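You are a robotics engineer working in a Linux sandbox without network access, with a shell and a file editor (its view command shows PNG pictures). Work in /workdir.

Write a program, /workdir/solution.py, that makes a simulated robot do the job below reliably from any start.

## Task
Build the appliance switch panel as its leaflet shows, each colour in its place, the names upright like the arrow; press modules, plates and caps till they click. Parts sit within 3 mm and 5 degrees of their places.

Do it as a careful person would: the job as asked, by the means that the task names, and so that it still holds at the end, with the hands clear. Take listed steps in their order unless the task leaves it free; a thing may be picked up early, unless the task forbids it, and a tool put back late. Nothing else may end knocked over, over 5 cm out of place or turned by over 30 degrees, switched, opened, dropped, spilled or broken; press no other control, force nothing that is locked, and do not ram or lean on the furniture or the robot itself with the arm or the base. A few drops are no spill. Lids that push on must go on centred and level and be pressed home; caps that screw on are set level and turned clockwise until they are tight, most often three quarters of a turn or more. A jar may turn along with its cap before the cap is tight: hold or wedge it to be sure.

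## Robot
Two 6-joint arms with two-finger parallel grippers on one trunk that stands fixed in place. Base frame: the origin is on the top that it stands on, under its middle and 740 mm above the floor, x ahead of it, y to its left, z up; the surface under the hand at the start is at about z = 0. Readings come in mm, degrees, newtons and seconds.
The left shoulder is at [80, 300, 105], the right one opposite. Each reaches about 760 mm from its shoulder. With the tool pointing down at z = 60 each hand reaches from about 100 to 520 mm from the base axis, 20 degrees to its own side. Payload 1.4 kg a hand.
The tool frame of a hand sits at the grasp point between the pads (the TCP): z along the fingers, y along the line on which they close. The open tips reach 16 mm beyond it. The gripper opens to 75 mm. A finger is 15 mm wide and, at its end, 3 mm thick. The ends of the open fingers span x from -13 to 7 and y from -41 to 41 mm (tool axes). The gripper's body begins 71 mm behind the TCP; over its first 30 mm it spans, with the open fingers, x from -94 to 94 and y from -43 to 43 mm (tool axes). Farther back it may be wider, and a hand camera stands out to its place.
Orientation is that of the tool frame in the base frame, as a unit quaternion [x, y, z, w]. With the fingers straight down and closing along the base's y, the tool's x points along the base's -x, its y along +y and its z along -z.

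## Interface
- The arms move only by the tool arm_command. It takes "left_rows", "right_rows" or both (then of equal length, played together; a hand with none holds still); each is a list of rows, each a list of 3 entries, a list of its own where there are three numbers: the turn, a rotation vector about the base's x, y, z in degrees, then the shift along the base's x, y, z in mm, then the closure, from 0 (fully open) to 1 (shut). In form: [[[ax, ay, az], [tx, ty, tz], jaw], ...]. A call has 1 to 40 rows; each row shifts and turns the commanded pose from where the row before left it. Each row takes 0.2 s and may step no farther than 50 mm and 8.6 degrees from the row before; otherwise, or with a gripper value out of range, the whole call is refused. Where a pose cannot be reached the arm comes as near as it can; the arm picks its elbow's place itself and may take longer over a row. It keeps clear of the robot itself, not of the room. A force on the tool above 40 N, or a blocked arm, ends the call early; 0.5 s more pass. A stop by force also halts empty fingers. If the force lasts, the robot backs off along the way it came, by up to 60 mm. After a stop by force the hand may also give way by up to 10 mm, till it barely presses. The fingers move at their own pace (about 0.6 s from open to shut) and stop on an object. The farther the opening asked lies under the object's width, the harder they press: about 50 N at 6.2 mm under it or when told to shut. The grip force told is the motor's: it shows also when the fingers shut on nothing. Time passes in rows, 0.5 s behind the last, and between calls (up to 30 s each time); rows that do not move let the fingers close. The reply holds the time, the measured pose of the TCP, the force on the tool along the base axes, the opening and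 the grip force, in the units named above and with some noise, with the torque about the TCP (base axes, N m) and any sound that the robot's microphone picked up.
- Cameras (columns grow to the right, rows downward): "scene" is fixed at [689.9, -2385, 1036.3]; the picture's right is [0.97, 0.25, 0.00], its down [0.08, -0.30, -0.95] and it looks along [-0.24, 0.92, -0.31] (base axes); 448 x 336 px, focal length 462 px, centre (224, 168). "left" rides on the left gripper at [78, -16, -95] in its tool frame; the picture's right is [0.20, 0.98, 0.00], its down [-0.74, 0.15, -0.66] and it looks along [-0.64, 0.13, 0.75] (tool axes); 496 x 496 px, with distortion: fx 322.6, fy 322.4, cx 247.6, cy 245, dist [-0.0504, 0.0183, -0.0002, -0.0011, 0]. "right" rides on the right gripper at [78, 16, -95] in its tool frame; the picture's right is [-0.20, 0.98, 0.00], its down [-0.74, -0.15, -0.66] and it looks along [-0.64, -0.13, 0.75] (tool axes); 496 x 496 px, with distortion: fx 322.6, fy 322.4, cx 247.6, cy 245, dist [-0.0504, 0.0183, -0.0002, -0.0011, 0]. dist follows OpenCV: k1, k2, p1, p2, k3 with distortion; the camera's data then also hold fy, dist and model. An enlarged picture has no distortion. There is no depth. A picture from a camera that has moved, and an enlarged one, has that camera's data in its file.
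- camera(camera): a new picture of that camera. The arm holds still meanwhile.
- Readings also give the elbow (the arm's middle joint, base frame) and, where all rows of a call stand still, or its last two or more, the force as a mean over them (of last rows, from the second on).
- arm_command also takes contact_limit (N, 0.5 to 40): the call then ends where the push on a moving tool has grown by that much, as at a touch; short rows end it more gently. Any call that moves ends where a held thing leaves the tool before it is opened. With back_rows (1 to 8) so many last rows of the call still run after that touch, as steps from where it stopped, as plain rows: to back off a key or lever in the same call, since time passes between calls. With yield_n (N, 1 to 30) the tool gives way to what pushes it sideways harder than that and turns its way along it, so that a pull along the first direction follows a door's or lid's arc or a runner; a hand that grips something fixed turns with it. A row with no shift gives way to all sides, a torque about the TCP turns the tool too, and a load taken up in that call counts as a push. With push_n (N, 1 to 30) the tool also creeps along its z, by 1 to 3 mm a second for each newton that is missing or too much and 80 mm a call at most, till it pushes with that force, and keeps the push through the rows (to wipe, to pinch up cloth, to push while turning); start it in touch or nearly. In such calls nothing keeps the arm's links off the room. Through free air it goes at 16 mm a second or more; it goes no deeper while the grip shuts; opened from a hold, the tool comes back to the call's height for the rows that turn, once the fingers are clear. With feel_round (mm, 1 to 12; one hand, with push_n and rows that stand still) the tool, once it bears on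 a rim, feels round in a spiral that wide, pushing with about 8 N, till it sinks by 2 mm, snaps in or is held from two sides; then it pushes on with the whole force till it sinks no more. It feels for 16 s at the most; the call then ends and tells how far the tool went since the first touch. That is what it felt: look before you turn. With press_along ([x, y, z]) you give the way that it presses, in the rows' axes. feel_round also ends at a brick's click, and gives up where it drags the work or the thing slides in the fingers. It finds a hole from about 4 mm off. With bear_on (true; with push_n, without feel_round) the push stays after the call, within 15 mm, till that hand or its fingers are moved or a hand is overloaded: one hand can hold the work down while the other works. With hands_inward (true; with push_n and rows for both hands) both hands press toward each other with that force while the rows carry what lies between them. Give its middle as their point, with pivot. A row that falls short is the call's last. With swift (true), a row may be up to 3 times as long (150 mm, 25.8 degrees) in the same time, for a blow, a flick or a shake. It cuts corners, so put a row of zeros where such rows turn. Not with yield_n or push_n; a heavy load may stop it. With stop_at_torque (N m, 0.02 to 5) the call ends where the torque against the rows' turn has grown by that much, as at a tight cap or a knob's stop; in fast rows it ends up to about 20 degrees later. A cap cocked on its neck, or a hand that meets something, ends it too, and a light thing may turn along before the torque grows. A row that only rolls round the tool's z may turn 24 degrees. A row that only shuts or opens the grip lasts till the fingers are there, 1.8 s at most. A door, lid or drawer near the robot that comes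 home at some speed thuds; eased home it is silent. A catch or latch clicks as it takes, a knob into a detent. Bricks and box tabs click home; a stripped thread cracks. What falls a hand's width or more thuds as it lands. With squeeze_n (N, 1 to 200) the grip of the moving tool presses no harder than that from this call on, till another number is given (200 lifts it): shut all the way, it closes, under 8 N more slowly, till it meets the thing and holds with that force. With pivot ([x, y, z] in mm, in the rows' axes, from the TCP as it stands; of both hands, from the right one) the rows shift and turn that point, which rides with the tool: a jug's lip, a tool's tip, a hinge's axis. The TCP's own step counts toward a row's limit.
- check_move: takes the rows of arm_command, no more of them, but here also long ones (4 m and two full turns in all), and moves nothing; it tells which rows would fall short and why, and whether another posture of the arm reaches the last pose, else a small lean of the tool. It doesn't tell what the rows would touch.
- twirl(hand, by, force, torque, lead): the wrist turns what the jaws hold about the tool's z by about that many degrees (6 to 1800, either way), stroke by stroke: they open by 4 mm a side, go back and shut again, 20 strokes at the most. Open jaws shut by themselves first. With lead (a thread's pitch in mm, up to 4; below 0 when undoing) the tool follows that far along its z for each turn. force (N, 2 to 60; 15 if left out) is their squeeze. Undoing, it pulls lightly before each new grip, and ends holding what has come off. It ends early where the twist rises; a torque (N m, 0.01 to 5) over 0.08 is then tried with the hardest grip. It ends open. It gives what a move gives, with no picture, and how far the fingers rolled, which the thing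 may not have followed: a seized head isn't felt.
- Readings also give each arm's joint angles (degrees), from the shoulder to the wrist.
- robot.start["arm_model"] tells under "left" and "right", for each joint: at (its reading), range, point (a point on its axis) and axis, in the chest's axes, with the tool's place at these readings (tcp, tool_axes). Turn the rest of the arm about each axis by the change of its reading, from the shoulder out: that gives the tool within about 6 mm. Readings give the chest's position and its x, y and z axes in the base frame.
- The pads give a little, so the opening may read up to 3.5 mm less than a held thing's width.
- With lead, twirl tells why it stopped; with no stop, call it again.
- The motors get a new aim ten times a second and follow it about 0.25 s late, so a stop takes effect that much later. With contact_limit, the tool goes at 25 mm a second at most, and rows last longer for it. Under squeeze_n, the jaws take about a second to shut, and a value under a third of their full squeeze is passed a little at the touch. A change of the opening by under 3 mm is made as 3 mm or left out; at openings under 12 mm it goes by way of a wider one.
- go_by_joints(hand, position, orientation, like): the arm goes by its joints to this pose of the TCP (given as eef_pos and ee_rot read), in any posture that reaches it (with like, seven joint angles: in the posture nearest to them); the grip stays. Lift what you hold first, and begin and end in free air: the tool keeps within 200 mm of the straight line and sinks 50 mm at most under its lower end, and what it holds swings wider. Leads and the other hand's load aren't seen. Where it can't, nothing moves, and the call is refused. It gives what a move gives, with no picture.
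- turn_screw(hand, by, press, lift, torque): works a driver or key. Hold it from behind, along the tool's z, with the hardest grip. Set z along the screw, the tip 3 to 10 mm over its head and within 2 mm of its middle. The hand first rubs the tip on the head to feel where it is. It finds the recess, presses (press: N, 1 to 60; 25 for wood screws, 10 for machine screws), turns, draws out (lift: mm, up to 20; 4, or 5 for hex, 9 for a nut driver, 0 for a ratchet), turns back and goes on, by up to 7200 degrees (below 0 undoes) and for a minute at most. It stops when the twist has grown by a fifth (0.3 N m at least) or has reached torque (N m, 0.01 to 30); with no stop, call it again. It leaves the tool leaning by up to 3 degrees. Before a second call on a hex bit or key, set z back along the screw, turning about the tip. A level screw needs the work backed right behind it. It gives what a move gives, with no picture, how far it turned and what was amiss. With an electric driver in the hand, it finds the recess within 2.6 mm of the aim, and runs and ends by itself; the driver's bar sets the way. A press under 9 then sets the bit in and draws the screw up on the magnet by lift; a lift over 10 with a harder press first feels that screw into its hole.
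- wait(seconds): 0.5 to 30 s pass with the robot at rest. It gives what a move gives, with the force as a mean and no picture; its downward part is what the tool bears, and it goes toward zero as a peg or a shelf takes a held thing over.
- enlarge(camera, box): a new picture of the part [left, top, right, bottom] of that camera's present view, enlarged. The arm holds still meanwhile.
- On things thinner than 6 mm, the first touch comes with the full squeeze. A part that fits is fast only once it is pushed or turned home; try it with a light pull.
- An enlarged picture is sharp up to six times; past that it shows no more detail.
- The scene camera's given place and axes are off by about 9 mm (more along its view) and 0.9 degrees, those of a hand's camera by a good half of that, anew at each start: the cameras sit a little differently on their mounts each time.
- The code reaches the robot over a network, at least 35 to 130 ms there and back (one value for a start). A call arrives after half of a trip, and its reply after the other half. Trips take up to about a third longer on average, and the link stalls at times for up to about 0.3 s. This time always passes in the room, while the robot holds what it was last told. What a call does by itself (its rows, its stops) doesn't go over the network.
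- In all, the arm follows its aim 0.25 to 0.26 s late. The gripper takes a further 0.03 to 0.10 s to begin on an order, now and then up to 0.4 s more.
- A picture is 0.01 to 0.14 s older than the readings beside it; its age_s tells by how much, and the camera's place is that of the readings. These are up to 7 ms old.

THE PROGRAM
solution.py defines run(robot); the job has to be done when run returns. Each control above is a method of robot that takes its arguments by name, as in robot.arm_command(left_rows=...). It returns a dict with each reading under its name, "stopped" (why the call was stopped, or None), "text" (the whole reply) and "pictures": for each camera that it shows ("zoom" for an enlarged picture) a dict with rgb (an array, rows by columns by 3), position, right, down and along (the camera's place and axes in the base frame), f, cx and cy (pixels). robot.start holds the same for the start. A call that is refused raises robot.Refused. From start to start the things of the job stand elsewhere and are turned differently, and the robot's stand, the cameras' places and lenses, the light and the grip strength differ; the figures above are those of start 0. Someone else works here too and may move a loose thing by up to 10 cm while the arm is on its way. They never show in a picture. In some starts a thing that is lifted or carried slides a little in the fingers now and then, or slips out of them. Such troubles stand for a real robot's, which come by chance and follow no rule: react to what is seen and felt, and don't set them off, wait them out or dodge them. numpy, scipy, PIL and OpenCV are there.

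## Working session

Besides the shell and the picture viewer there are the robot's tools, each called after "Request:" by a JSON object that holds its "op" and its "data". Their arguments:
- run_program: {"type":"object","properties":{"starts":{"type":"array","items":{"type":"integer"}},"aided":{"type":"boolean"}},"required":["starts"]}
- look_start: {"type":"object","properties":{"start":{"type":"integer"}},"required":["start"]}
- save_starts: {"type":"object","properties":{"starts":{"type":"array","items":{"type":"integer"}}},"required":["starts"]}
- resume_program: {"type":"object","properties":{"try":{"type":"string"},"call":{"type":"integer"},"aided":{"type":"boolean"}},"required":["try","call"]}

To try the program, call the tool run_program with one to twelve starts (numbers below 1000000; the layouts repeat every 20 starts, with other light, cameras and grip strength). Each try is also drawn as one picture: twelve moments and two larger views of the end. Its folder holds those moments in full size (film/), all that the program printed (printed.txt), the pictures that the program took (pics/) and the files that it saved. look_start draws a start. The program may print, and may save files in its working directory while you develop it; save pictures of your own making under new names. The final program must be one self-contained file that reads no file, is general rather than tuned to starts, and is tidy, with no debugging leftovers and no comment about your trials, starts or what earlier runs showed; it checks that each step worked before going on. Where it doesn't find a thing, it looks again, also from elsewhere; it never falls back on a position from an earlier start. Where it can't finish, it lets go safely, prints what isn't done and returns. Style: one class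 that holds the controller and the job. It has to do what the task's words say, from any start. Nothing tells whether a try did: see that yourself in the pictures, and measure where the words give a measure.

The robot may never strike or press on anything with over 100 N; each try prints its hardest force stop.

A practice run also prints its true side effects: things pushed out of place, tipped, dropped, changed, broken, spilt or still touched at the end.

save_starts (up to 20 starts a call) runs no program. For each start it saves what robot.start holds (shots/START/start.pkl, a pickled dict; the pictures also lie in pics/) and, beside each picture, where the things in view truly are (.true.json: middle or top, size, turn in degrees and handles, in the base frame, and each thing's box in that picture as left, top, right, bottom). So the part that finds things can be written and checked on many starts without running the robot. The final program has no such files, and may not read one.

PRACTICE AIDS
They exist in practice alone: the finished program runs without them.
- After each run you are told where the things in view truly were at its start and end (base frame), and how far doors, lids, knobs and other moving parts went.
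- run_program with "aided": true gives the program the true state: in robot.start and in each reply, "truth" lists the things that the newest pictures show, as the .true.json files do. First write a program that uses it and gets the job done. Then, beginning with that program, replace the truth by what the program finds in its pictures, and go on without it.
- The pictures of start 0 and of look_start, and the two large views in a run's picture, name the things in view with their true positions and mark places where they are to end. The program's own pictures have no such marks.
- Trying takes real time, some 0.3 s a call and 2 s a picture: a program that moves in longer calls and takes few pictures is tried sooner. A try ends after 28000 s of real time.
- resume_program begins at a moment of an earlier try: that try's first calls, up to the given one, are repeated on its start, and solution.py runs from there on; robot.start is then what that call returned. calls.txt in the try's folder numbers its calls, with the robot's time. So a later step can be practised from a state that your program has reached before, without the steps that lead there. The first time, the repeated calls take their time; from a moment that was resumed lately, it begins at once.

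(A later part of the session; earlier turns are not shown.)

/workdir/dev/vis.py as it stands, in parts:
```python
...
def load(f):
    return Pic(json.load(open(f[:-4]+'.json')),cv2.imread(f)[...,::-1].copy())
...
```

```bash
cd /workdir && cat runs/010_start14/printed.txt | cut -c1-220 | head -150; ls runs/010_start14
```

```text
True [ 4.11 -3.17 -7.03 -0.28  0.   -0.04]
True 0.8073457005520099 [-0.13 -2.84  2.47 -2.75  0.36  1.86] 0.316539981
True 0.8089142636515448 [ 0.1  -2.99  3.29 -3.46  0.62  2.18] jump [-0.85  0.1  -2.85 -0.08 -0.22 -0.11] 0.2724572089999999
     al 0 [ 2.25 -0.4  -1.44 -0.24  0.03 -0.31] 0.82
     al 1 [-0.32 -0.99 -0.66 -0.15  0.64  0.1 ] 0.81
     al 2 [ 1.17  1.09  0.23  0.4   0.18 -0.26] 0.82
     al 3 [ 0.12  0.88  1.05  0.6   0.32 -0.17] 0.82
     al 4 [0.14 0.45 0.99 0.52 0.32 0.32] 0.82
     al 5 [0.12 0.03 0.88 0.38 0.33 0.82] 0.82
     al 6 [0.11 0.29 0.8  0.47 0.33 0.4 ] 0.82
True [0.55 0.9  0.7  0.6  0.71 0.7  0.55 1.33 0.71 0.73 0.7  0.61]
True 0.7948295411036644 [ 2.26 -1.18  1.92 -2.83  1.69  4.29] jump [-9.2   2.1  -3.79 -0.39 -1.22  0.06] 0.24936776900000002
     al 0 [ 9.83 -0.04  1.7   0.72  0.77 -0.32] 0.82
     al 1 [-2.36 -0.78  0.83  1.21  0.8   0.72] 0.79
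     al 2 [-0.34 -0.43 -2.28  0.9   0.13  0.09] 0.8
     al 3 [ 1.04  0.07 -1.48  1.16 -0.22  0.11] 0.79
     al 4 [ 0.72 -0.   -1.42  1.15 -0.14  0.1 ] 0.8
     al 5 [ 0.56 -0.04 -1.38  1.14 -0.08  0.09] 0.8
     al 6 [-0.37  0.52  2.29  1.75  0.26  0.09] 0.8
     al 7 [0.09 0.13 0.09 1.37 0.09 0.1 ] 0.79
     al 8 [0.08 0.09 0.06 1.36 0.1  0.1 ] 0.79
     al 9 [0.09 0.07 0.03 1.36 0.1  0.1 ] 0.79
     al 10 [ 0.17 -0.18 -1.03  1.17  0.04  0.1 ] 0.8
     al 11 [ 0.17 -0.   -0.99  1.21  0.04 -0.12] 0.8
     al 12 [0.09 0.02 0.45 1.41 0.12 0.25] 0.8
     al 13 [ 0.16 -0.12 -0.8   1.21  0.06  0.04] 0.79
     al 14 [ 0.15 -0.02 -0.31  1.3   0.09  0.04] 0.79
     al 15 [ 0.13 -0.03 -0.31  1.31  0.07  0.04] 0.79
     al 16 [ 0.15 -0.01 -0.31  1.31  0.08  0.02] 0.79
     al 17 [ 0.19 -0.1  -0.34  1.29  0.07  0.07] 0.79
     al 18 [ 0.23 -0.07 -0.38  1.29  0.07 -0.01] 0.79
     al 19 [-0.46 -0.16 -0.37  1.28  0.27 -0.19] 0.8
     al 20 [-0.45 -0.15 -0.35  1.27  0.27 -0.19] 0.8
     al 21 [ 0.01 -0.07 -0.38  1.3   0.17 -0.2 ] 0.79
     al 22 [ 0.02 -0.16 -0.4   1.29  0.15 -0.13] 0.79
     al 23 [ 0.03 -0.16 -0.41  1.29  0.16 -0.13] 0.79
     al 24 [ 0.04  0.11 -0.38  1.33  0.17 -0.44] 0.79
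False [0.55 0.97 0.7  0.56 0.86 0.7  0.46 1.46 0.71 0.73 0.67 0.74]
True 0.7718731125412504 [ 4.33 -0.41  0.68 -2.28  2.43  6.05] jump [-7.02 -0.19  3.29  0.3  -0.36  0.45] 0.2895217250000002
     al 0 [ 5.58  1.   -3.73  0.1   0.83  0.01] 0.78
     al 1 [-0.86  0.13  0.25  1.58  2.02  0.01] 0.77
     al 2 [ 0.2  -0.43 -2.37  0.78  1.38  0.35] 0.77
     al 3 [-0.36  0.39  0.55  1.72  2.02  0.33] 0.77
     al 4 [ 0.08 -0.2  -1.32  1.11  1.63  0.35] 0.77
     al 5 [-0.19 -0.02 -0.64  1.35  1.83  0.12] 0.77
     al 6 [ 0.19 -0.36 -1.8   0.98  1.55  0.27] 0.78
     al 7 [ 0.07 -0.2  -1.06  1.2   1.71  0.26] 0.78
     al 8 [-0.02  0.01 -0.38  1.43  1.87  0.25] 0.77
     al 9 [-0.09 -0.05 -0.43  1.44  1.9   0.12] 0.77
     al 10 [-0.01 -0.23 -0.78  1.29  1.8   0.12] 0.77
     al 11 [-0.03 -0.16 -0.57  1.39  1.86  0.12] 0.77
     al 12 [-0.01 -0.21 -0.61  1.38  1.85  0.12] 0.77
     al 13 [ 0.   -0.23 -0.62  1.38  1.86  0.12] 0.77
     al 14 [-0.23  0.08  0.47  1.74  2.08  0.11] 0.78
     al 15 [ 0.09 -0.44 -1.16  1.21  1.71  0.12] 0.77
     al 16 [-0.02 -0.25 -0.4   1.47  1.91  0.13] 0.77
     al 17 [ 0.   -0.3  -0.43  1.46  1.92  0.13] 0.77
     al 18 [ 0.07 -0.14 -0.51  1.45  1.93 -0.25] 0.77
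     al 19 [ 0.37 -0.21 -0.5   1.44  1.87  0.15] 0.77
     al 20 [-0.01 -0.22 -0.6   1.45  1.94 -0.39] 0.76
     al 21 [ 0.09 -0.25 -0.58  1.45  1.92 -0.24] 0.76
     al 22 [-0.47 -0.69 -0.58  1.44  1.92 -0.  ] 0.77
     al 23 [ 0.59  0.06 -0.52  1.71  1.61 -0.05] 0.77
     al 24 [ 0.16 -0.12 -0.54  1.71  1.68 -0.39] 0.77
False [0.55 0.29 0.7  0.56 0.86 0.68 0.35 1.12 0.71 0.73 0.64 0.51]
False 0.20333981474756183 [ 4.11 -0.5   0.75 -2.26  2.12  5.86] jump [0. 0. 0. 0. 0. 0.] 0.5720556800000018
False [0.55 0.29 0.7  0.56 0.86 0.68 0.35 1.12 0.71 0.73 0.64 0.51]
True 0.48255520546338204 [ 0.08 -2.35  2.97 -4.13  0.69  2.39] jump [ 10.71 -12.57  -1.98   2.04  -0.73  -0.43] 0.5270190440000029
     al 0 [-11.05  14.58  -0.39  -1.77   0.16   1.07] 0.6
     al 1 [ 5.99  2.09 -3.11 -1.21 -0.5  -0.77] 0.82
     al 2 [-0.38  0.44 -0.81  0.05 -0.26  0.24] 0.83
     al 3 [-0.37  0.45 -0.37  0.13 -0.34  0.23] 0.83
     al 4 [-0.35  0.4  -0.39  0.13 -0.33  0.23] 0.83
     al 5 [-0.33  0.36 -0.41  0.12 -0.34  0.22] 0.83
     al 6 [ 0.56 -0.55 -0.37 -0.15 -0.6   0.17] 0.83
     al 7 [-0.15  0.13 -0.41  0.05 -0.39  0.16] 0.83
True [0.38 0.62 0.7  0.56 0.73 0.54 0.35 1.12 0.9  0.73 0.8  0.63]
     al 0 [ 5.49  2.01 -3.51  0.42 -1.13 -0.83] 0.82
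     al 1 [ 3.64  2.82 -2.6   0.87 -0.75  0.17] 0.81
     al 2 [ 3.59  2.86 -2.59  0.87 -0.74  0.17] 0.82
     al 3 [ 3.49  2.9  -2.54  0.89 -0.74  0.09] 0.81
     al 4 [ 3.44  2.93 -2.52  0.9  -0.74  0.09] 0.81
     al 5 [ 3.57  3.1  -2.59  1.15 -1.01  0.08] 0.81
     al 6 [ 3.28  2.92 -2.46  0.86 -0.62  0.09] 0.81
     al 7 [ 3.2   2.95 -2.43  0.89 -0.61  0.09] 0.81
     al 8 [ 3.37  3.21 -2.53  1.2  -1.01  0.09] 0.81
     al 9 [ 3.33  3.18 -2.51  1.17 -0.96  0.1 ] 0.81
     al 10 [ 3.15  3.05 -2.39  0.96 -0.69  0.11] 0.82
     al 11 [ 3.2   3.13 -2.41  1.05 -0.8   0.11] 0.82
     al 12 [ 3.35  3.3  -2.48  1.28 -1.08  0.1 ] 0.81
     al 13 [ 3.2   3.2  -2.4   1.11 -0.86  0.11] 0.81
     al 14 [ 3.39  3.39 -2.47  1.36 -1.19  0.12] 0.81
     al 15 [ 2.94  3.03 -2.2   0.82 -0.5   0.13] 0.82
     al 16 [ 2.98  3.1  -2.22  0.9  -0.6   0.13] 0.82
     al 17 [ 3.21  3.33 -2.29  1.18 -0.99  0.15] 0.81
     al 18 [ 2.93  3.12 -2.12  0.88 -0.6   0.15] 0.83
     al 19 [ 3.13  3.34 -2.2   1.11 -0.95  0.17] 0.81
     al 20 [ 3.34  3.55 -2.31  1.43 -1.34  0.18] 0.8
     al 21 [ 2.95  2.99 -1.93  0.62 -0.67  0.31] 0.82
     al 22 [ 2.93  3.2  -1.96  0.77 -0.89 -0.11] 0.82
     al 23 [ 3.08  3.35 -2.01  0.94 -1.15 -0.09] 0.83
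     al 24 [ 2.66  3.23 -1.81  0.76 -0.58 -0.06] 0.82
0 F [-3.45, 0.25, 2.78] [0.02, -0.17, -0.04] cmd-q [ 0.03  1.26  0.13 -0.27 -0.09  0.02] off [-0.47 -3.04  2.54 -2.68  0.31  1.45] true [-2.78 -3.83  1.28 -1.3   1.09 -0.04]
5 F [-2.31, -0.5, 6.42] [0.05, -0.2, -0.03] cmd-q [-0.07  1.59  1.04 -0.87 -0.51 -0.02] off [-0.57 -3.07  2.6  -2.71  0.29  1.42] true [-3.13 -5.13 -0.07 -1.84  1.38 -0.08]
10 F [-1.44, -0.73, 7.8] [0.14, -0.18, -0.04] cmd-q [ 0.07  1.36  1.63 -1.68 -1.09  0.04] off [-0.38 -2.9   2.5  -2.67  0.66  1.6 ] true [-5.15 -9.5  -4.73 -3.55  2.31 -0.21]
15 F [0.36, -0.81, 11.98] [0.04, -0.23, 0.01] cmd-q [ 0.07  2.13  2.07 -1.97 -1.37 -0.  ] off [-0.39 -2.87  2.46 -2.66  0.72  1.58] true [ -6.06 -11.06  -6.17  -3.88   2.43  -0.27]
20 F [-0.18, -0.52, 16.72] [0.04, -0.33, 0.0] cmd-q [ 0.13  2.86  2.9  -2.36 -1.47  0.02] off [-0.34 -2.91  2.45 -2.65  0.76  1.6 ] true [ -6.05 -11.07  -6.18  -3.89   2.45  -0.27]
25 F [-0.06, -0.91, 21.99] [0.06, -0.48, -0.05] cmd-q [ 0.1   3.62  3.71 -2.78 -1.59 -0.  ] off [-0.37 -2.95  2.45 -2.68  0.77  1.58] true [ -6.05 -11.07  -6.2   -3.88   2.44  -0.27]
30 F [1.01, -0.68, 25.9] [0.06, -0.49, -0.04] cmd-q [ 0.14  4.07  4.23 -3.15 -1.67  0.01] off [-0.35 -3.28  2.16 -2.68  0.81  1.59] true [ -6.05 -11.07  -6.22  -3.86   2.45  -0.28]
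34 F [1.37, -0.38, 28.23] [-0.05, -0.23, -0.06] cmd-q [ 0.16  4.38  4.9  -3.52 -1.85  0.09] off [-0.32 -3.6   2.17 -2.73  0.75  1.67] true [ -6.05 -11.06  -6.22  -3.87   2.45  -0.28]
20 F [-0.28, -0.31, 18.99] [-0.02, -0.17, -0.01] cmd-q [ 0.1   2.88  2.88 -2.38 -1.47  0.06] off [-0.38 -2.94  2.46 -2.71  0.74  1.63] true [ -6.04 -11.07  -6.19  -3.85   2.42  -0.28]
10 F [-0.3, -0.36, 9.73] [-0.04, -0.08, 0.0] cmd-q [ 0.02  1.4   1.23 -1.57 -1.23  0.02] off [-0.46 -2.81  2.43 -2.65  0.69  1.59] true [ -6.05 -11.06  -6.18  -3.86   2.45  -0.27]
0 F [-1.99, -0.13, -0.03] [-0.06, -0.02, -0.01] cmd-q [ 0.13 -0.09 -0.36 -0.81 -1.01  0.08] off [-0.38 -2.74  2.47 -2.65  0.58  1.63] true [ -6.07 -11.    -6.11  -3.82   2.48  -0.28]
calls.txt
film
film.png
o0002_a.jpg
o0004_b.jpg
o0019_b.jpg
o0071_b.jpg
o0124_b.jpg
o0127_b.jpg
pics
printed.txt
solution.py
```

```bash
cd /workdir/runs/010_start14 && python3 -c "
import cv2,numpy as np
ims=[cv2.resize(cv2.imread(f),(660,660),interpolation=cv2.INTER_AREA) for f in ['o0002_a.jpg','o0004_b.jpg','o0019_b.jpg','o0071_b.jpg','o0124_b.jpg','o0127_b.jpg']]
cv2.imwrite('/tmp/m.png',np.vstack([np.hstack(ims[:3]),np.hstack(ims[3:])]))"; cat calls.txt | head -20; ls /workdir/start0/pics
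```

```text
1 6.7 s arm_command
2 6.8 s camera
3 10.8 s arm_command
4 10.8 s camera
5 11.2 s camera
6 12.9 s arm_command
7 13.0 s camera
8 14.6 s arm_command
9 14.7 s camera
10 16.3 s arm_command
11 16.4 s camera
12 18.0 s arm_command
13 18.1 s camera
14 19.7 s arm_command
15 19.8 s camera
16 21.4 s arm_command
17 21.5 s camera
18 27.1 s arm_command
19 27.2 s camera
20 27.6 s camera
000_left.json
000_left.png
000_right.json
000_right.png
000_scene.json
000_scene.png
```

View /tmp/m.png

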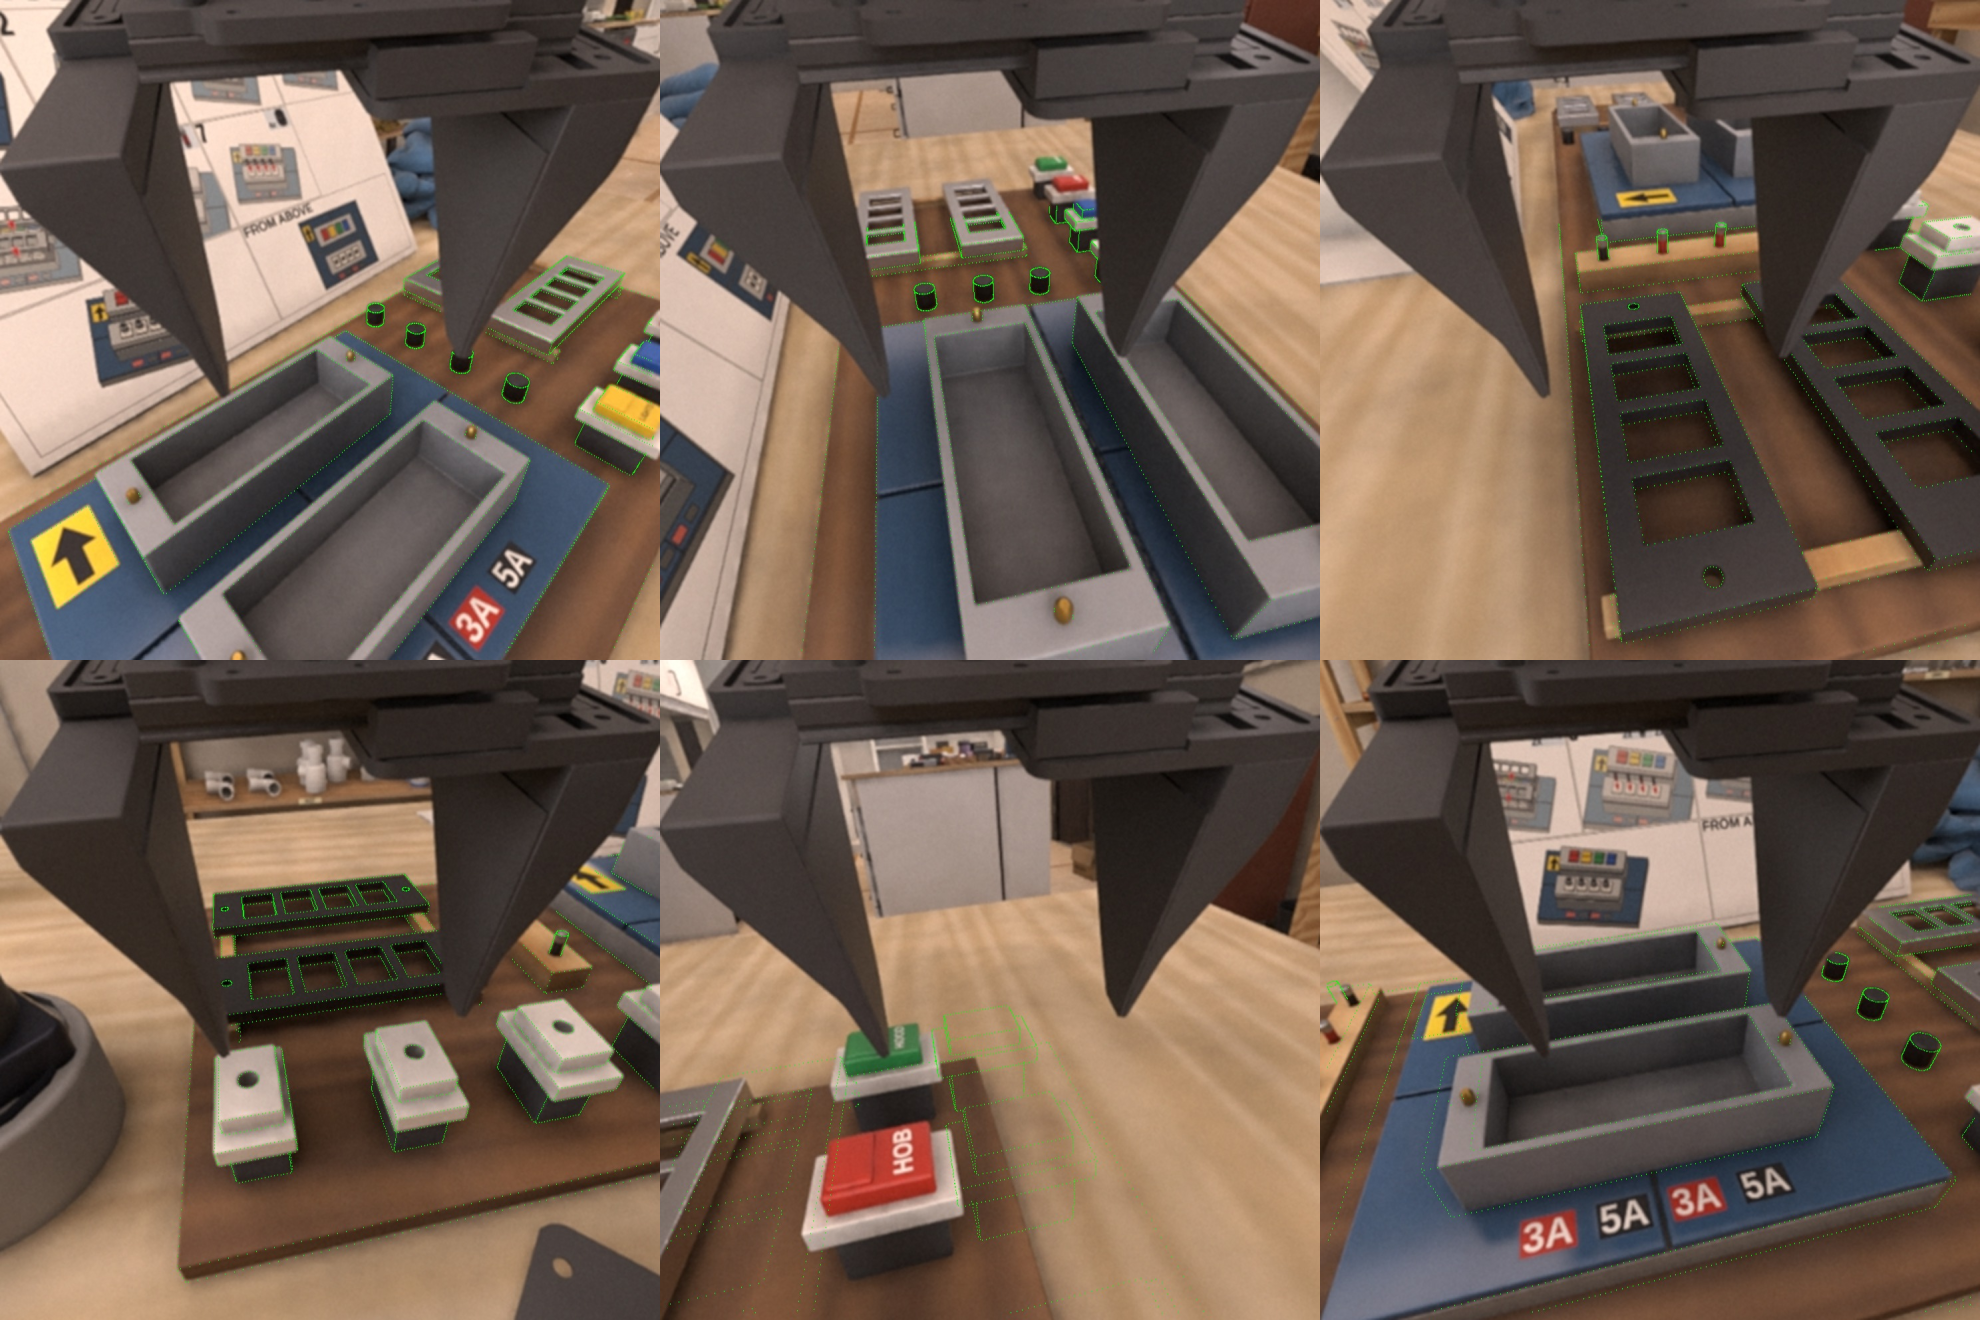

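View /workdir/runs/010_start14/film.png

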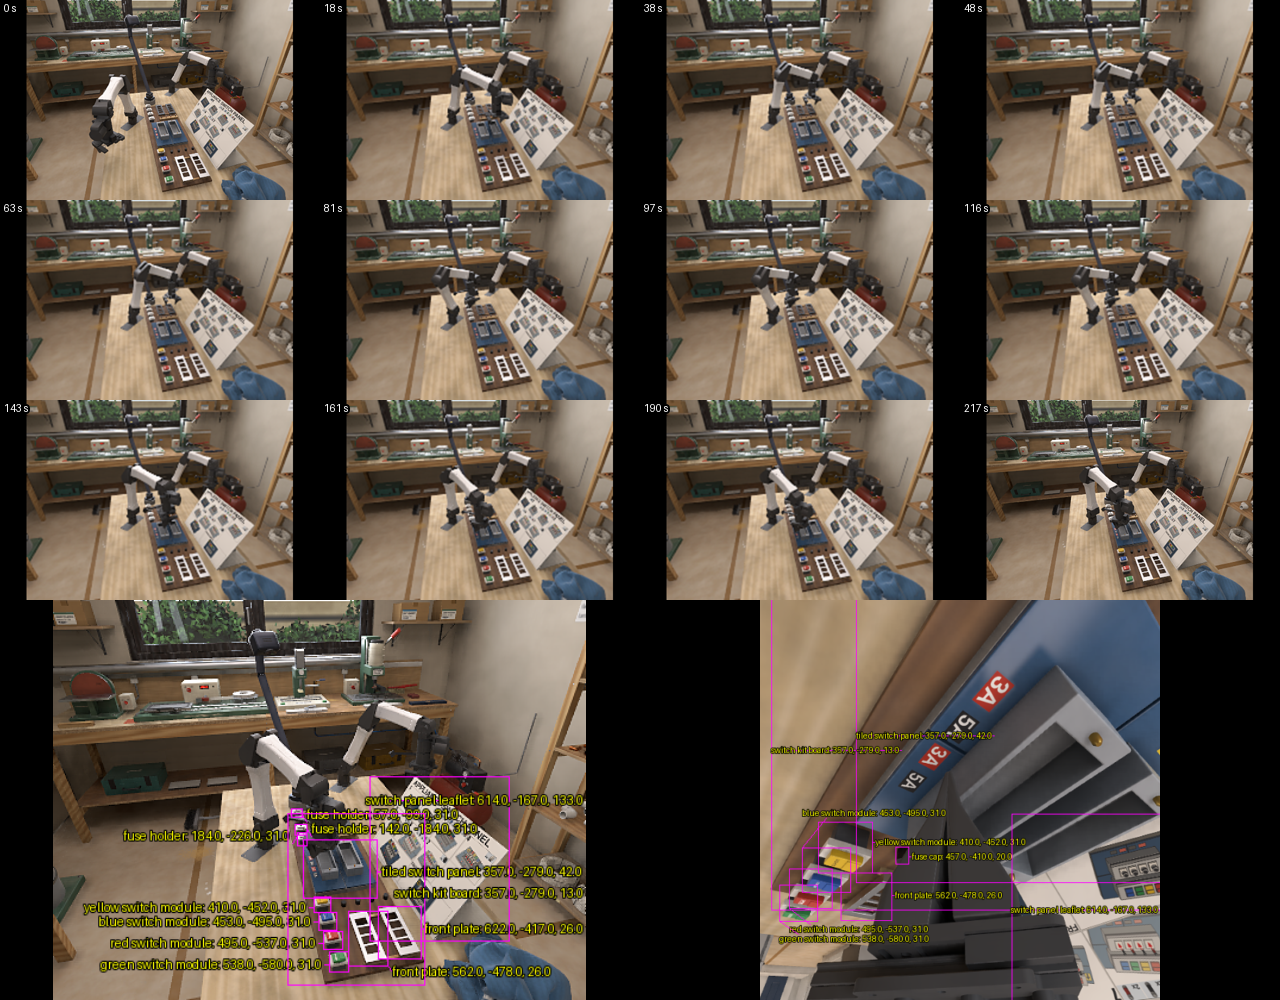

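```bash
cd /workdir && python3 -c "
import pickle,numpy as np
np.set_printoptions(precision=3,suppress=True,linewidth=200)
for s in (0,3,14):
    d=pickle.load(open(f'shots/{s}/start.pkl','rb'))
    m=d['arm_model']['right']
    print(s,d['chest position'],d['chest axes'])
    for k in m: print(k,m[k])
    print(d['right_eef_pos'],d['right_joint angles'])
"; cat dev/k2.py; ls shots/14 shots/14/pics; python3 -c "
import json,glob
for s in (0,14):
  for f in sorted(glob.glob(f'/workdir/shots/{s}/pics/*scene.true.json')):
    d=json.load(open(f))
    for t in (d if isinstance(d,list) else d['things']): print(s,{k:v for k,v in t.items() if k!='box'})
" | head -60
```

```text
0 [-0.1, 0.1, 104.9] [[1.0, 0.0, 0.0], [0.0, 1.0, 0.0], [0.0, 0.0, 1.0]]
at [-62.44, 22.28, 0.0, 79.69, 78.04, 90.58, -61.58]
range [[-148.0, 173.0], [-88.0, 118.0], [0.0, 0.0], [2.0, 175.0], [-88.0, 88.0], [2.0, 178.0], [-118.0, 118.0]]
point [[60.0, -300.0, -40.9], [69.3, -317.7, 0.0], [69.3, -317.7, 0.0], [115.6, -406.5, 244.3], [232.2, -630.0, 252.2], [250.5, -665.0, 178.2], [231.9, -630.1, 142.9]]
axis [[0.0, 0.0, 1.0], [0.8866, 0.4626, 0.0], [0.0, 0.0, 0.0], [0.8866, 0.4626, 0.0], [0.8866, 0.4626, 0.0], [-0.4626, 0.8866, 0.0003], [-0.0091, -0.0044, -0.9999]]
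slides [False, False, False, False, False, False, False]
tcp [186.7, -630.0, 12.3]
tool_axes [[-0.9998, 0.015, 0.0091], [0.015, 0.9999, -0.0045], [-0.0091, -0.0044, -0.9999]]
[186.7, -630.0, 117.2] [-62.4, 22.3, 0.0, 79.7, 78.0, 90.6, -61.6]
3 [-0.1, 0.1, 104.9] [[1.0, 0.0, 0.0], [0.0, 1.0, 0.0], [0.0, 0.0, 1.0]]
at [-62.47, 22.21, 0.0, 79.79, 78.08, 90.53, -61.5]
range [[-148.0, 173.0], [-88.0, 118.0], [0.0, 0.0], [2.0, 175.0], [-88.0, 88.0], [2.0, 178.0], [-118.0, 118.0]]
point [[60.0, -300.0, -40.9], [69.3, -317.7, 0.0], [69.3, -317.7, 0.0], [115.4, -406.2, 244.4], [231.9, -629.8, 252.2], [250.1, -664.7, 178.1], [231.6, -629.8, 142.9]]
axis [[0.0, 0.0, 1.0], [0.8868, 0.4623, 0.0], [0.0, 0.0, 0.0], [0.8868, 0.4623, 0.0], [0.8868, 0.4623, 0.0], [-0.4623, 0.8868, 0.0014], [-0.0089, -0.003, -1.0]]
slides [False, False, False, False, False, False, False]
tcp [186.4, -629.5, 12.3]
tool_axes [[-0.9998, 0.0169, 0.0088], [0.0168, 0.9999, -0.0032], [-0.0089, -0.003, -1.0]]
[186.4, -629.7, 117.1] [-62.5, 22.2, 0.0, 79.8, 78.1, 90.5, -61.5]
14 [0.0, 0.0, 105.1] [[1.0, 0.0, 0.0], [0.0, 1.0, 0.0], [0.0, 0.0, 1.0]]
at [-62.44, 22.41, 0.0, 79.51, 78.25, 90.53, -61.65]
range [[-148.0, 173.0], [-88.0, 118.0], [0.0, 0.0], [2.0, 175.0], [-88.0, 88.0], [2.0, 178.0], [-118.0, 118.0]]
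point [[60.0, -300.0, -40.9], [69.3, -317.7, 0.0], [69.3, -317.7, 0.0], [115.9, -406.9, 244.1], [232.5, -630.4, 252.2], [250.7, -665.3, 178.1], [232.0, -630.3, 142.9]]
axis [[0.0, 0.0, 1.0], [0.8865, 0.4627, 0.0], [0.0, 0.0, 0.0], [0.8865, 0.4627, 0.0], [0.8865, 0.4627, 0.0], [-0.4627, 0.8865, 0.0031], [-0.0096, -0.0015, -1.0]]
slides [False, False, False, False, False, False, False]
tcp [186.8, -629.9, 12.3]
tool_axes [[-0.9999, 0.0137, 0.0096], [0.0136, 0.9999, -0.0016], [-0.0096, -0.0015, -1.0]]
[186.7, -629.9, 117.2] [-62.4, 22.4, 0.0, 79.5, 78.3, 90.5, -61.7]
import pickle,glob
from vis import *
from scipy.optimize import least_squares
def fk(q,M,frames=False):
    T=T_(t=(0,0,105.));ax=[]
    for k,i in enumerate((0,1,3,4,5,6)):
        a=np.array(M['axis'][i]);a=a/np.linalg.norm(a);p=np.array(M['point'][i]);ax.append((ap(T,p),T[:3,:3]@a))
        R=Rot.from_rotvec(a*np.radians(q[k]-M['at'][i])).as_matrix();T=T@T_(R,p-R@p)
    U,_,V=np.linalg.svd(np.array(M['tool_axes']).T);T=T@T_(U@V,M['tcp'])
    return (T,ax) if frames else T
def jacob(q,M):
    T,ax=fk(q,M,True);return T,np.array([np.r_[np.cross(a,T[:3,3]-p),a] for p,a in ax]).T
def ik(T,q,M):
    q=np.array(q,float)
    for k in range(8):
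        F,J=jacob(q,M);q+=np.degrees(np.linalg.solve(J,np.r_[T[:3,3]-F[:3,3],Rot.from_matrix(T[:3,:3]@F[:3,:3].T).as_rotvec()]))
    return q
def tcp(d): return T_(Rot.from_quat(d['right_ee_rot']).as_matrix(),d['right_eef_pos'])
def qs(d): return np.array(d['right_joint angles'])[[0,1,3,4,5,6]]
if __name__=='__main__':
  fs,Cs,g=pickle.load(open('/tmp/ba.pkl','rb'))
  for run,st in (('004_start14',14),('005_start5',5)):
    M=pickle.load(open(f'../shots/{st}/start.pkl','rb'))['arm_model']['right'];log=pickle.load(open(f'../runs/{run}/log.pkl','rb'))
    D=[]
    for f,C in zip(fs,Cs):
        if run in f and 'right' in f:
            p=load(f);d=[d for d in log if d['tag']=='cam' and np.allclose(d['pictures']['right']['position'],p.read[:3,3])][0]
            d=log[d['n']-2];D.append((d,p.read,BOARD@C))
    X=[inv(tcp(d))@r for d,r,c in D];X=T_(Rot.from_matrix([x[:3,:3] for x in X]).mean().as_matrix(),np.mean([x[:3,3] for x in X],0));print(X.round(4).tolist())
    Q=[]
    for d,r,c in D:
        q=ik(r@inv(X),qs(d),M);qc=ik(T_(d['cmd'][1],d['cmd'][0]),q,M);qt=ik(c@inv(X),q,M);Q.append(q)
        T,J=jacob(q,M);tau=J.T@np.r_[np.array(d['right_contact_force'])/1000,d['right_wrist_torque']]
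        if st==5:print(q.round(0),'q-qread',(q-qs(d)).round(1),'cmd-q',qc-q,'tau',tau)
    def res(x,mode):
        o=[]
        for q,(d,r,c) in zip(Q,D):
            T,ax=fk(q,M,True);dq=x[:6].copy()
            if mode:
                lev=lambda k,P:np.cross(P-ax[k][0],[0,0,-1])@ax[k][1]/300
                for k in range(1,5): dq[k]+=x[14+k]*lev(k,ax[5][0]+(T[:3,3]-ax[5][0])*.0+T[:3,2]*30)
            e=lg(inv(fk(q+dq,M))@T_(t=x[12:15])@c@inv(X@ex(x[6:12]*[1,1,1,.01745,.01745,.01745])));o.append(e*[1,1,1,115,115,115])
        return np.array(o)
    for mode in (0,1):
        r=least_squares(lambda x:np.r_[res(x,mode).ravel(),x*np.r_[[.2]*6,[.2]*3,[1]*3,[2]*3,[.3]*4]],np.zeros(19))
        print(r.x,'rms',res(r.x,mode).std(0)/[1,1,1,2,2,2])
    print(res(r.x,1)[:12]/[1,1,1,2,2,2])
shots/14:
pics
start.pkl

shots/14/pics:
000_left.json
000_left.png
000_left.true.json
000_right.json
000_right.png
000_right.true.json
000_scene.json
000_scene.png
000_scene.true.json
0 {'name': 'grid frame', 'centre': [219.0, -14.0, 24.0], 'size': [146.0, 52.0, 7.0], 'yaw': -45.0, 'tilt': 0, 'foot_top_z': [20.0, 27.0]}
0 {'name': 'grid frame', 'centre': [158.0, -75.0, 24.0], 'size': [146.0, 52.0, 7.0], 'yaw': -45.0, 'tilt': 0, 'foot_top_z': [20.0, 27.0]}
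0 {'name': 'front plate', 'centre': [622.0, -417.0, 26.0], 'size': [146.0, 52.0, 12.0], 'yaw': -45.0, 'tilt': 0, 'foot_top_z': [20.0, 33.0]}
0 {'name': 'front plate', 'centre': [561.0, -478.0, 26.0], 'size': [146.0, 52.0, 12.0], 'yaw': -45.0, 'tilt': 0, 'foot_top_z': [20.0, 33.0]}
0 {'name': 'red switch module', 'centre': [495.0, -537.0, 31.0], 'size': [26.0, 42.0, 38.0], 'yaw': -45.0, 'tilt': 0, 'foot_top_z': [12.0, 50.0]}
0 {'name': 'fuse holder', 'centre': [184.0, -226.0, 31.0], 'size': [26.0, 42.0, 38.0], 'yaw': -45.0, 'tilt': 0, 'foot_top_z': [12.0, 50.0]}
0 {'name': 'yellow switch module', 'centre': [410.0, -453.0, 31.0], 'size': [26.0, 42.0, 38.0], 'yaw': -45.0, 'tilt': 0, 'foot_top_z': [12.0, 50.0]}
0 {'name': 'green switch module', 'centre': [537.0, -580.0, 31.0], 'size': [26.0, 42.0, 38.0], 'yaw': -45.0, 'tilt': 0, 'foot_top_z': [12.0, 50.0]}
0 {'name': 'blue switch module', 'centre': [453.0, -495.0, 31.0], 'size': [26.0, 42.0, 38.0], 'yaw': -45.0, 'tilt': 0, 'foot_top_z': [12.0, 50.0]}
0 {'name': 'tiled switch panel', 'centre': [357.0, -279.0, 42.0], 'size': [230.0, 190.0, 60.0], 'yaw': -45.0, 'tilt': 0, 'foot_top_z': [12.0, 72.0]}
0 {'name': 'switch panel leaflet', 'centre': [536.0, -90.0, 133.0], 'size': [420.0, 193.0, 265.0], 'yaw': -48.0, 'tilt': 0, 'foot_top_z': [0.0, 265.0]}
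0 {'name': 'switch kit board', 'centre': [357.0, -279.0, 13.0], 'size': [740.0, 250.0, 26.0], 'yaw': -45.0, 'tilt': 0, 'foot_top_z': [0.0, 26.0]}
14 {'name': 'grid frame', 'centre': [219.0, -14.0, 24.0], 'size': [146.0, 52.0, 7.0], 'yaw': -45.0, 'tilt': 0, 'foot_top_z': [20.0, 27.0]}
14 {'name': 'grid frame', 'centre': [158.0, -75.0, 24.0], 'size': [146.0, 52.0, 7.0], 'yaw': -45.0, 'tilt': 0, 'foot_top_z': [20.0, 27.0]}
14 {'name': 'front plate', 'centre': [622.0, -417.0, 26.0], 'size': [146.0, 52.0, 12.0], 'yaw': -45.0, 'tilt': 0, 'foot_top_z': [20.0, 33.0]}
14 {'name': 'front plate', 'centre': [561.0, -478.0, 26.0], 'size': [146.0, 52.0, 12.0], 'yaw': -45.0, 'tilt': 0, 'foot_top_z': [20.0, 33.0]}
14 {'name': 'red switch module', 'centre': [495.0, -537.0, 31.0], 'size': [26.0, 42.0, 38.0], 'yaw': -45.0, 'tilt': 0, 'foot_top_z': [12.0, 50.0]}
14 {'name': 'fuse holder', 'centre': [184.0, -226.0, 31.0], 'size': [26.0, 42.0, 38.0], 'yaw': -45.0, 'tilt': 0, 'foot_top_z': [12.0, 50.0]}
14 {'name': 'yellow switch module', 'centre': [410.0, -453.0, 31.0], 'size': [26.0, 42.0, 38.0], 'yaw': -45.0, 'tilt': 0, 'foot_top_z': [12.0, 50.0]}
14 {'name': 'fuse holder', 'centre': [141.0, -184.0, 31.0], 'size': [26.0, 42.0, 38.0], 'yaw': -45.0, 'tilt': 0, 'foot_top_z': [12.0, 50.0]}
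14 {'name': 'green switch module', 'centre': [537.0, -580.0, 31.0], 'size': [26.0, 42.0, 38.0], 'yaw': -45.0, 'tilt': 0, 'foot_top_z': [12.0, 50.0]}
14 {'name': 'fuse holder', 'centre': [99.0, -141.0, 31.0], 'size': [26.0, 42.0, 38.0], 'yaw': -45.0, 'tilt': 0, 'foot_top_z': [12.0, 50.0]}
14 {'name': 'blue switch module', 'centre': [453.0, -495.0, 31.0], 'size': [26.0, 42.0, 38.0], 'yaw': -45.0, 'tilt': 0, 'foot_top_z': [12.0, 50.0]}
14 {'name': 'fuse holder', 'centre': [57.0, -99.0, 31.0], 'size': [26.0, 42.0, 38.0], 'yaw': -45.0, 'tilt': 0, 'foot_top_z': [12.0, 50.0]}
14 {'name': 'tiled switch panel', 'centre': [357.0, -279.0, 42.0], 'size': [230.0, 190.0, 60.0], 'yaw': -45.0, 'tilt': 0, 'foot_top_z': [12.0, 72.0]}
14 {'name': 'switch kit board', 'centre': [357.0, -279.0, 13.0], 'size': [740.0, 250.0, 26.0], 'yaw': -45.0, 'tilt': 0, 'foot_top_z': [0.0, 26.0]}
```

```bash
cd /workdir/dev && ls /tmp/ba.pkl && python3 k2.py 2>&1 | cut -c1-200 | tail -70
```

```text
/tmp/ba.pkl
[[-0.2027, -0.7393, -0.6421, 78.064], [0.9792, -0.1528, -0.1332, 16.6999], [0.0004, -0.6558, 0.755, -94.3306], [0.0, 0.0, 0.0, 1.0]]
[ -0.53  -0.7    2.2   -3.91   0.05   2.01   7.67  -1.66 -14.    -0.78  -0.03  -0.78   2.87   0.04   0.04   0.     0.     0.     0.  ] rms [0.83 2.35 1.63 0.57 0.24 0.14]
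[ -0.38  -0.88   2.52  -3.27   0.24   2.16   7.44  -4.33 -11.68  -0.72   0.12  -0.63   2.66   0.37  -0.05   0.12  -1.26   4.75  -1.92] rms [0.81 2.29 1.51 0.65 0.14 0.17]
[[ 0.91 -2.49 -2.46 -0.08  0.18 -0.02]
 [ 0.04 -0.04 -0.94  0.06 -0.04  0.14]
 [ 0.31  0.92 -0.5   0.13 -0.06  0.03]
 [ 0.07  2.39  1.61  0.55 -0.01 -0.19]
 [ 1.82  3.12  3.23  0.8  -0.31 -0.18]
 [ 0.35  2.38  1.07  0.68 -0.11  0.01]
 [-0.21  1.14 -0.98  0.55  0.08 -0.08]
 [-0.33 -0.51 -1.45  0.12  0.09 -0.16]
 [-1.25  0.13  0.64 -0.2   0.05 -0.14]
 [-0.99 -5.01  0.21 -1.01  0.13  0.28]
 [-0.33 -1.73 -0.41 -1.36 -0.22  0.28]]
[[-0.2028, -0.7382, -0.6434, 77.6623], [0.9792, -0.1533, -0.1327, 15.7776], [-0.0007, -0.6569, 0.754, -94.2497], [0.0, 0.0, 0.0, 1.0]]
[-39.  32.  74.  72.  66. -83.] q-qread [-0.1  0.1 -0.2  0.1 -0.  -0.1] cmd-q [ 0.49  0.69 -0.31 -0.91 -0.71 -0.65] tau [0.08 0.45 1.47 1.28 0.06 0.29]
[-18.  30.  78.  72.  89. -64.] q-qread [-0.   0.1 -0.1  0.   0.  -0. ] cmd-q [ 0.   -0.53 -0.09  0.4   0.56  0.91] tau [ 0.18  0.42  0.36  0.05 -0.14 -0.06]
[-25.  35.  67.  77.  90.  18.] q-qread [-0.   0.3 -0.3  0.2 -0.   0. ] cmd-q [-0.28  0.17  0.65 -0.12  0.45  0.9 ] tau [ 0.35 -0.32 -0.08  0.15 -0.15 -0.02]
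[-19.   6. 110.  43. 100.  23.] q-qread [ 0.1  0.2 -0.1 -0.1  0.   0.1] cmd-q [ 0.37 -1.16  0.89 -0.98  0.69  0.64] tau [-0.17 -0.3  -1.55 -1.1   0.1  -0.02]
[-12.  37.  69.  65.  96.  33.] q-qread [ 0.   0.2 -0.2  0.2 -0.  -0. ] cmd-q [ 0.22  0.91 -0.76  0.45 -0.55  0.63] tau [-0.06  0.97  2.2   1.71  0.1  -0.23]
[-16.  43.  57.  62.  99.  28.] q-qread [-0.   0.2 -0.3  0.2 -0.1  0. ] cmd-q [-0.19  1.05 -0.47 -0.89  0.6  -0.7 ] tau [ 0.58  1.24  2.41  2.02 -0.23 -0.08]
[-16.  57.  29.  85.  85. -35.] q-qread [-0.  -0.1 -0.  -0.  -0.  -0.1] cmd-q [ 0.24  0.67  0.56 -0.48 -0.39 -0.42] tau [ 0.05  0.97  1.7   1.86 -0.04  0.29]
[-10.  39.  69.  73.  90. -54.] q-qread [-0.1 -0.  -0.1 -0.  -0.  -0.1] cmd-q [ 0.29 -1.39  0.34 -0.38  0.42 -0.7 ] tau [ 0.26 -0.61 -1.98 -1.64 -0.06 -0.21]
[ -4.  17.  91.  72.  91. -49.] q-qread [-0.1  0.  -0.1  0.  -0.  -0.1] cmd-q [ 0.18 -0.88  1.04  0.16 -0.57  0.61] tau [ 0.05 -0.39 -1.48 -1.12  0.17 -0.25]
[-7.  8. 98. 74. 90. 37.] q-qread [-0.   0.2 -0.2  0.  -0.1 -0. ] cmd-q [-0.19 -1.09  0.84  0.21 -0.2   1.03] tau [ 0.3  -0.21 -0.85 -0.6  -0.18  0.05]
[11. 10. 99. 71. 90. 55.] q-qread [-0.   0.2 -0.1 -0.  -0.1 -0.1] cmd-q [ 0.52  0.62  0.03 -0.42  0.18  1.15] tau [ 0.05 -0.2   0.26  0.47  0.   -0.14]
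[ 3. 18. 85. 77. 90. 48.] q-qread [-0.   0.1 -0.2  0.1 -0.   0. ] cmd-q [-0.16  0.79 -0.7   0.36  0.03 -0.49] tau [ 0.2   0.78  1.75  1.04  0.04 -0.08]
[ 27.  -1. 116.  65.  90.  72.] q-qread [-0.   0.1 -0.2  0.   0.  -0. ] cmd-q [ 0.61 -1.11  0.69 -0.27  0.49  1.13] tau [-0.29 -0.19 -1.2  -0.86  0.08  0.07]
[ 37.  -3. 120.  63.  90.  -7.] q-qread [-0.1 -0.   0.1 -0.1 -0.  -0.1] cmd-q [ 0.64 -1.02  0.7  -0.22  0.43 -0.43] tau [-0.29 -0.27 -1.24 -0.76  0.19 -0.05]
[ 37. -18. 130.  68.  90.  -8.] q-qread [-0.1 -0.  -0.   0.1 -0.  -0.1] cmd-q [ 0.58 -0.44  0.72  0.52  0.43 -0.22] tau [-0.09 -0.37 -1.03 -0.44  0.01  0.05]
[ 18. -22. 132.  69.  90.  47.] q-qread [-0.1  0.2 -0.1 -0.1 -0.1 -0. ] cmd-q [-0.54 -0.53  0.65  0.53  0.17  0.63] tau [ 0.11 -0.24 -0.62 -0.26 -0.13 -0.02]
[ 52.   1. 116.  63.  89.   8.] q-qread [-0.  -0.1 -0.  -0.1 -0.  -0.1] cmd-q [ 0.52  0.79 -1.04 -0.12  0.62 -0.55] tau [-0.22  0.24  1.22  0.9   0.07  0.02]
[ 56.  -6. 123.  63.  90. 101.] q-qread [-0.1  0.1 -0.1 -0.1 -0.  -0.1] cmd-q [ 0.17 -0.9   0.64  0.46  0.33  0.69] tau [-0.33 -0.38 -1.41 -0.94  0.05  0.13]
[ 63.   4. 113.  63.  90.  19.] q-qread [-0.1 -0.1  0.   0.   0.1 -0. ] cmd-q [ 0.4   0.83 -0.97  0.06  0.33 -0.65] tau [-0.16  0.53  1.7   1.04  0.14 -0.06]
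[ 75.   1. 116.  63.  90. -59.] q-qread [-0.1 -0.2  0.2 -0.1  0.  -0.2] cmd-q [ 0.4  -1.37  0.86 -0.12  0.27 -0.72] tau [-0.28 -0.21 -1.24 -0.88  0.23 -0.11]
[ 72. -26. 133.  72.  90. -63.] q-qread [-0.1 -0.3  0.1 -0.   0.  -0.2] cmd-q [-0.36 -0.32  0.73  0.29  0.26 -0.64] tau [ 0.27 -0.27 -1.02 -0.53 -0.24  0.  ]
[ 64. -20. 116.  84.  90. -27.] q-qread [-0.1 -0.2  0.1 -0.   0.  -0.1] cmd-q [-0.79  0.36 -0.85  0.39  0.2   0.22] tau [ 0.01  0.19  0.98  0.36 -0.09 -0.03]
[ 28.   1.  97.  81.  90. -33.] q-qread [-0.1 -0.1  0.1 -0.1  0.  -0.1] cmd-q [-0.3   0.53 -0.52 -0.18 -0.21  0.12] tau [ 0.13  0.73  1.6   0.66 -0.14  0.06]
[ 4. 15. 81. 83. 90.  3.] q-qread [-0.1  0.1 -0.1 -0.   0.  -0.1] cmd-q [-0.48  0.59 -0.49  0.14 -0.32  0.32] tau [ 0.22  0.49  1.5   1.   -0.03 -0.05]
[ 0.23 -0.06  0.6  -1.11  0.89 -2.18 -3.32  0.82  2.27  0.19 -0.23  0.13  2.35 -2.72  0.39  0.    0.    0.    0.  ] rms [1.09 0.95 1.06 0.44 0.45 0.26]
[ 0.26 -0.14  1.15 -0.87  0.88 -2.13 -3.32 -0.18  3.39  0.16 -0.21  0.13  2.33 -2.48  0.23  0.05 -0.98  3.75  2.12] rms [1.06 0.95 0.99 0.44 0.45 0.26]
[[ 1.11  1.74  0.23 -0.1  -0.48  0.35]
 [-0.88  0.76  0.4  -0.2  -0.46 -0.28]
 [ 1.81  0.08 -0.08 -0.59  0.13 -0.37]
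 [-0.3  -1.33 -0.18 -0.54  0.1   0.23]
 [-0.76 -1.43 -0.31 -0.31  0.12  0.18]
 [ 0.84  0.89 -0.33 -0.58  0.02  0.01]
 [ 1.33 -1.29  0.27 -0.07 -0.31  0.28]
 [ 1.09  0.38  0.48 -0.43 -0.22  0.36]
 [ 0.74 -1.22 -0.11 -0.02 -0.35 -0.01]
 [ 0.79 -0.04 -1.28 -0.29  0.   -0.35]
 [-0.09 -0.68 -1.49 -0.1  -0.08 -0.06]
 [ 0.63  0.37 -1.08 -0.14 -0.11 -0.07]]
```

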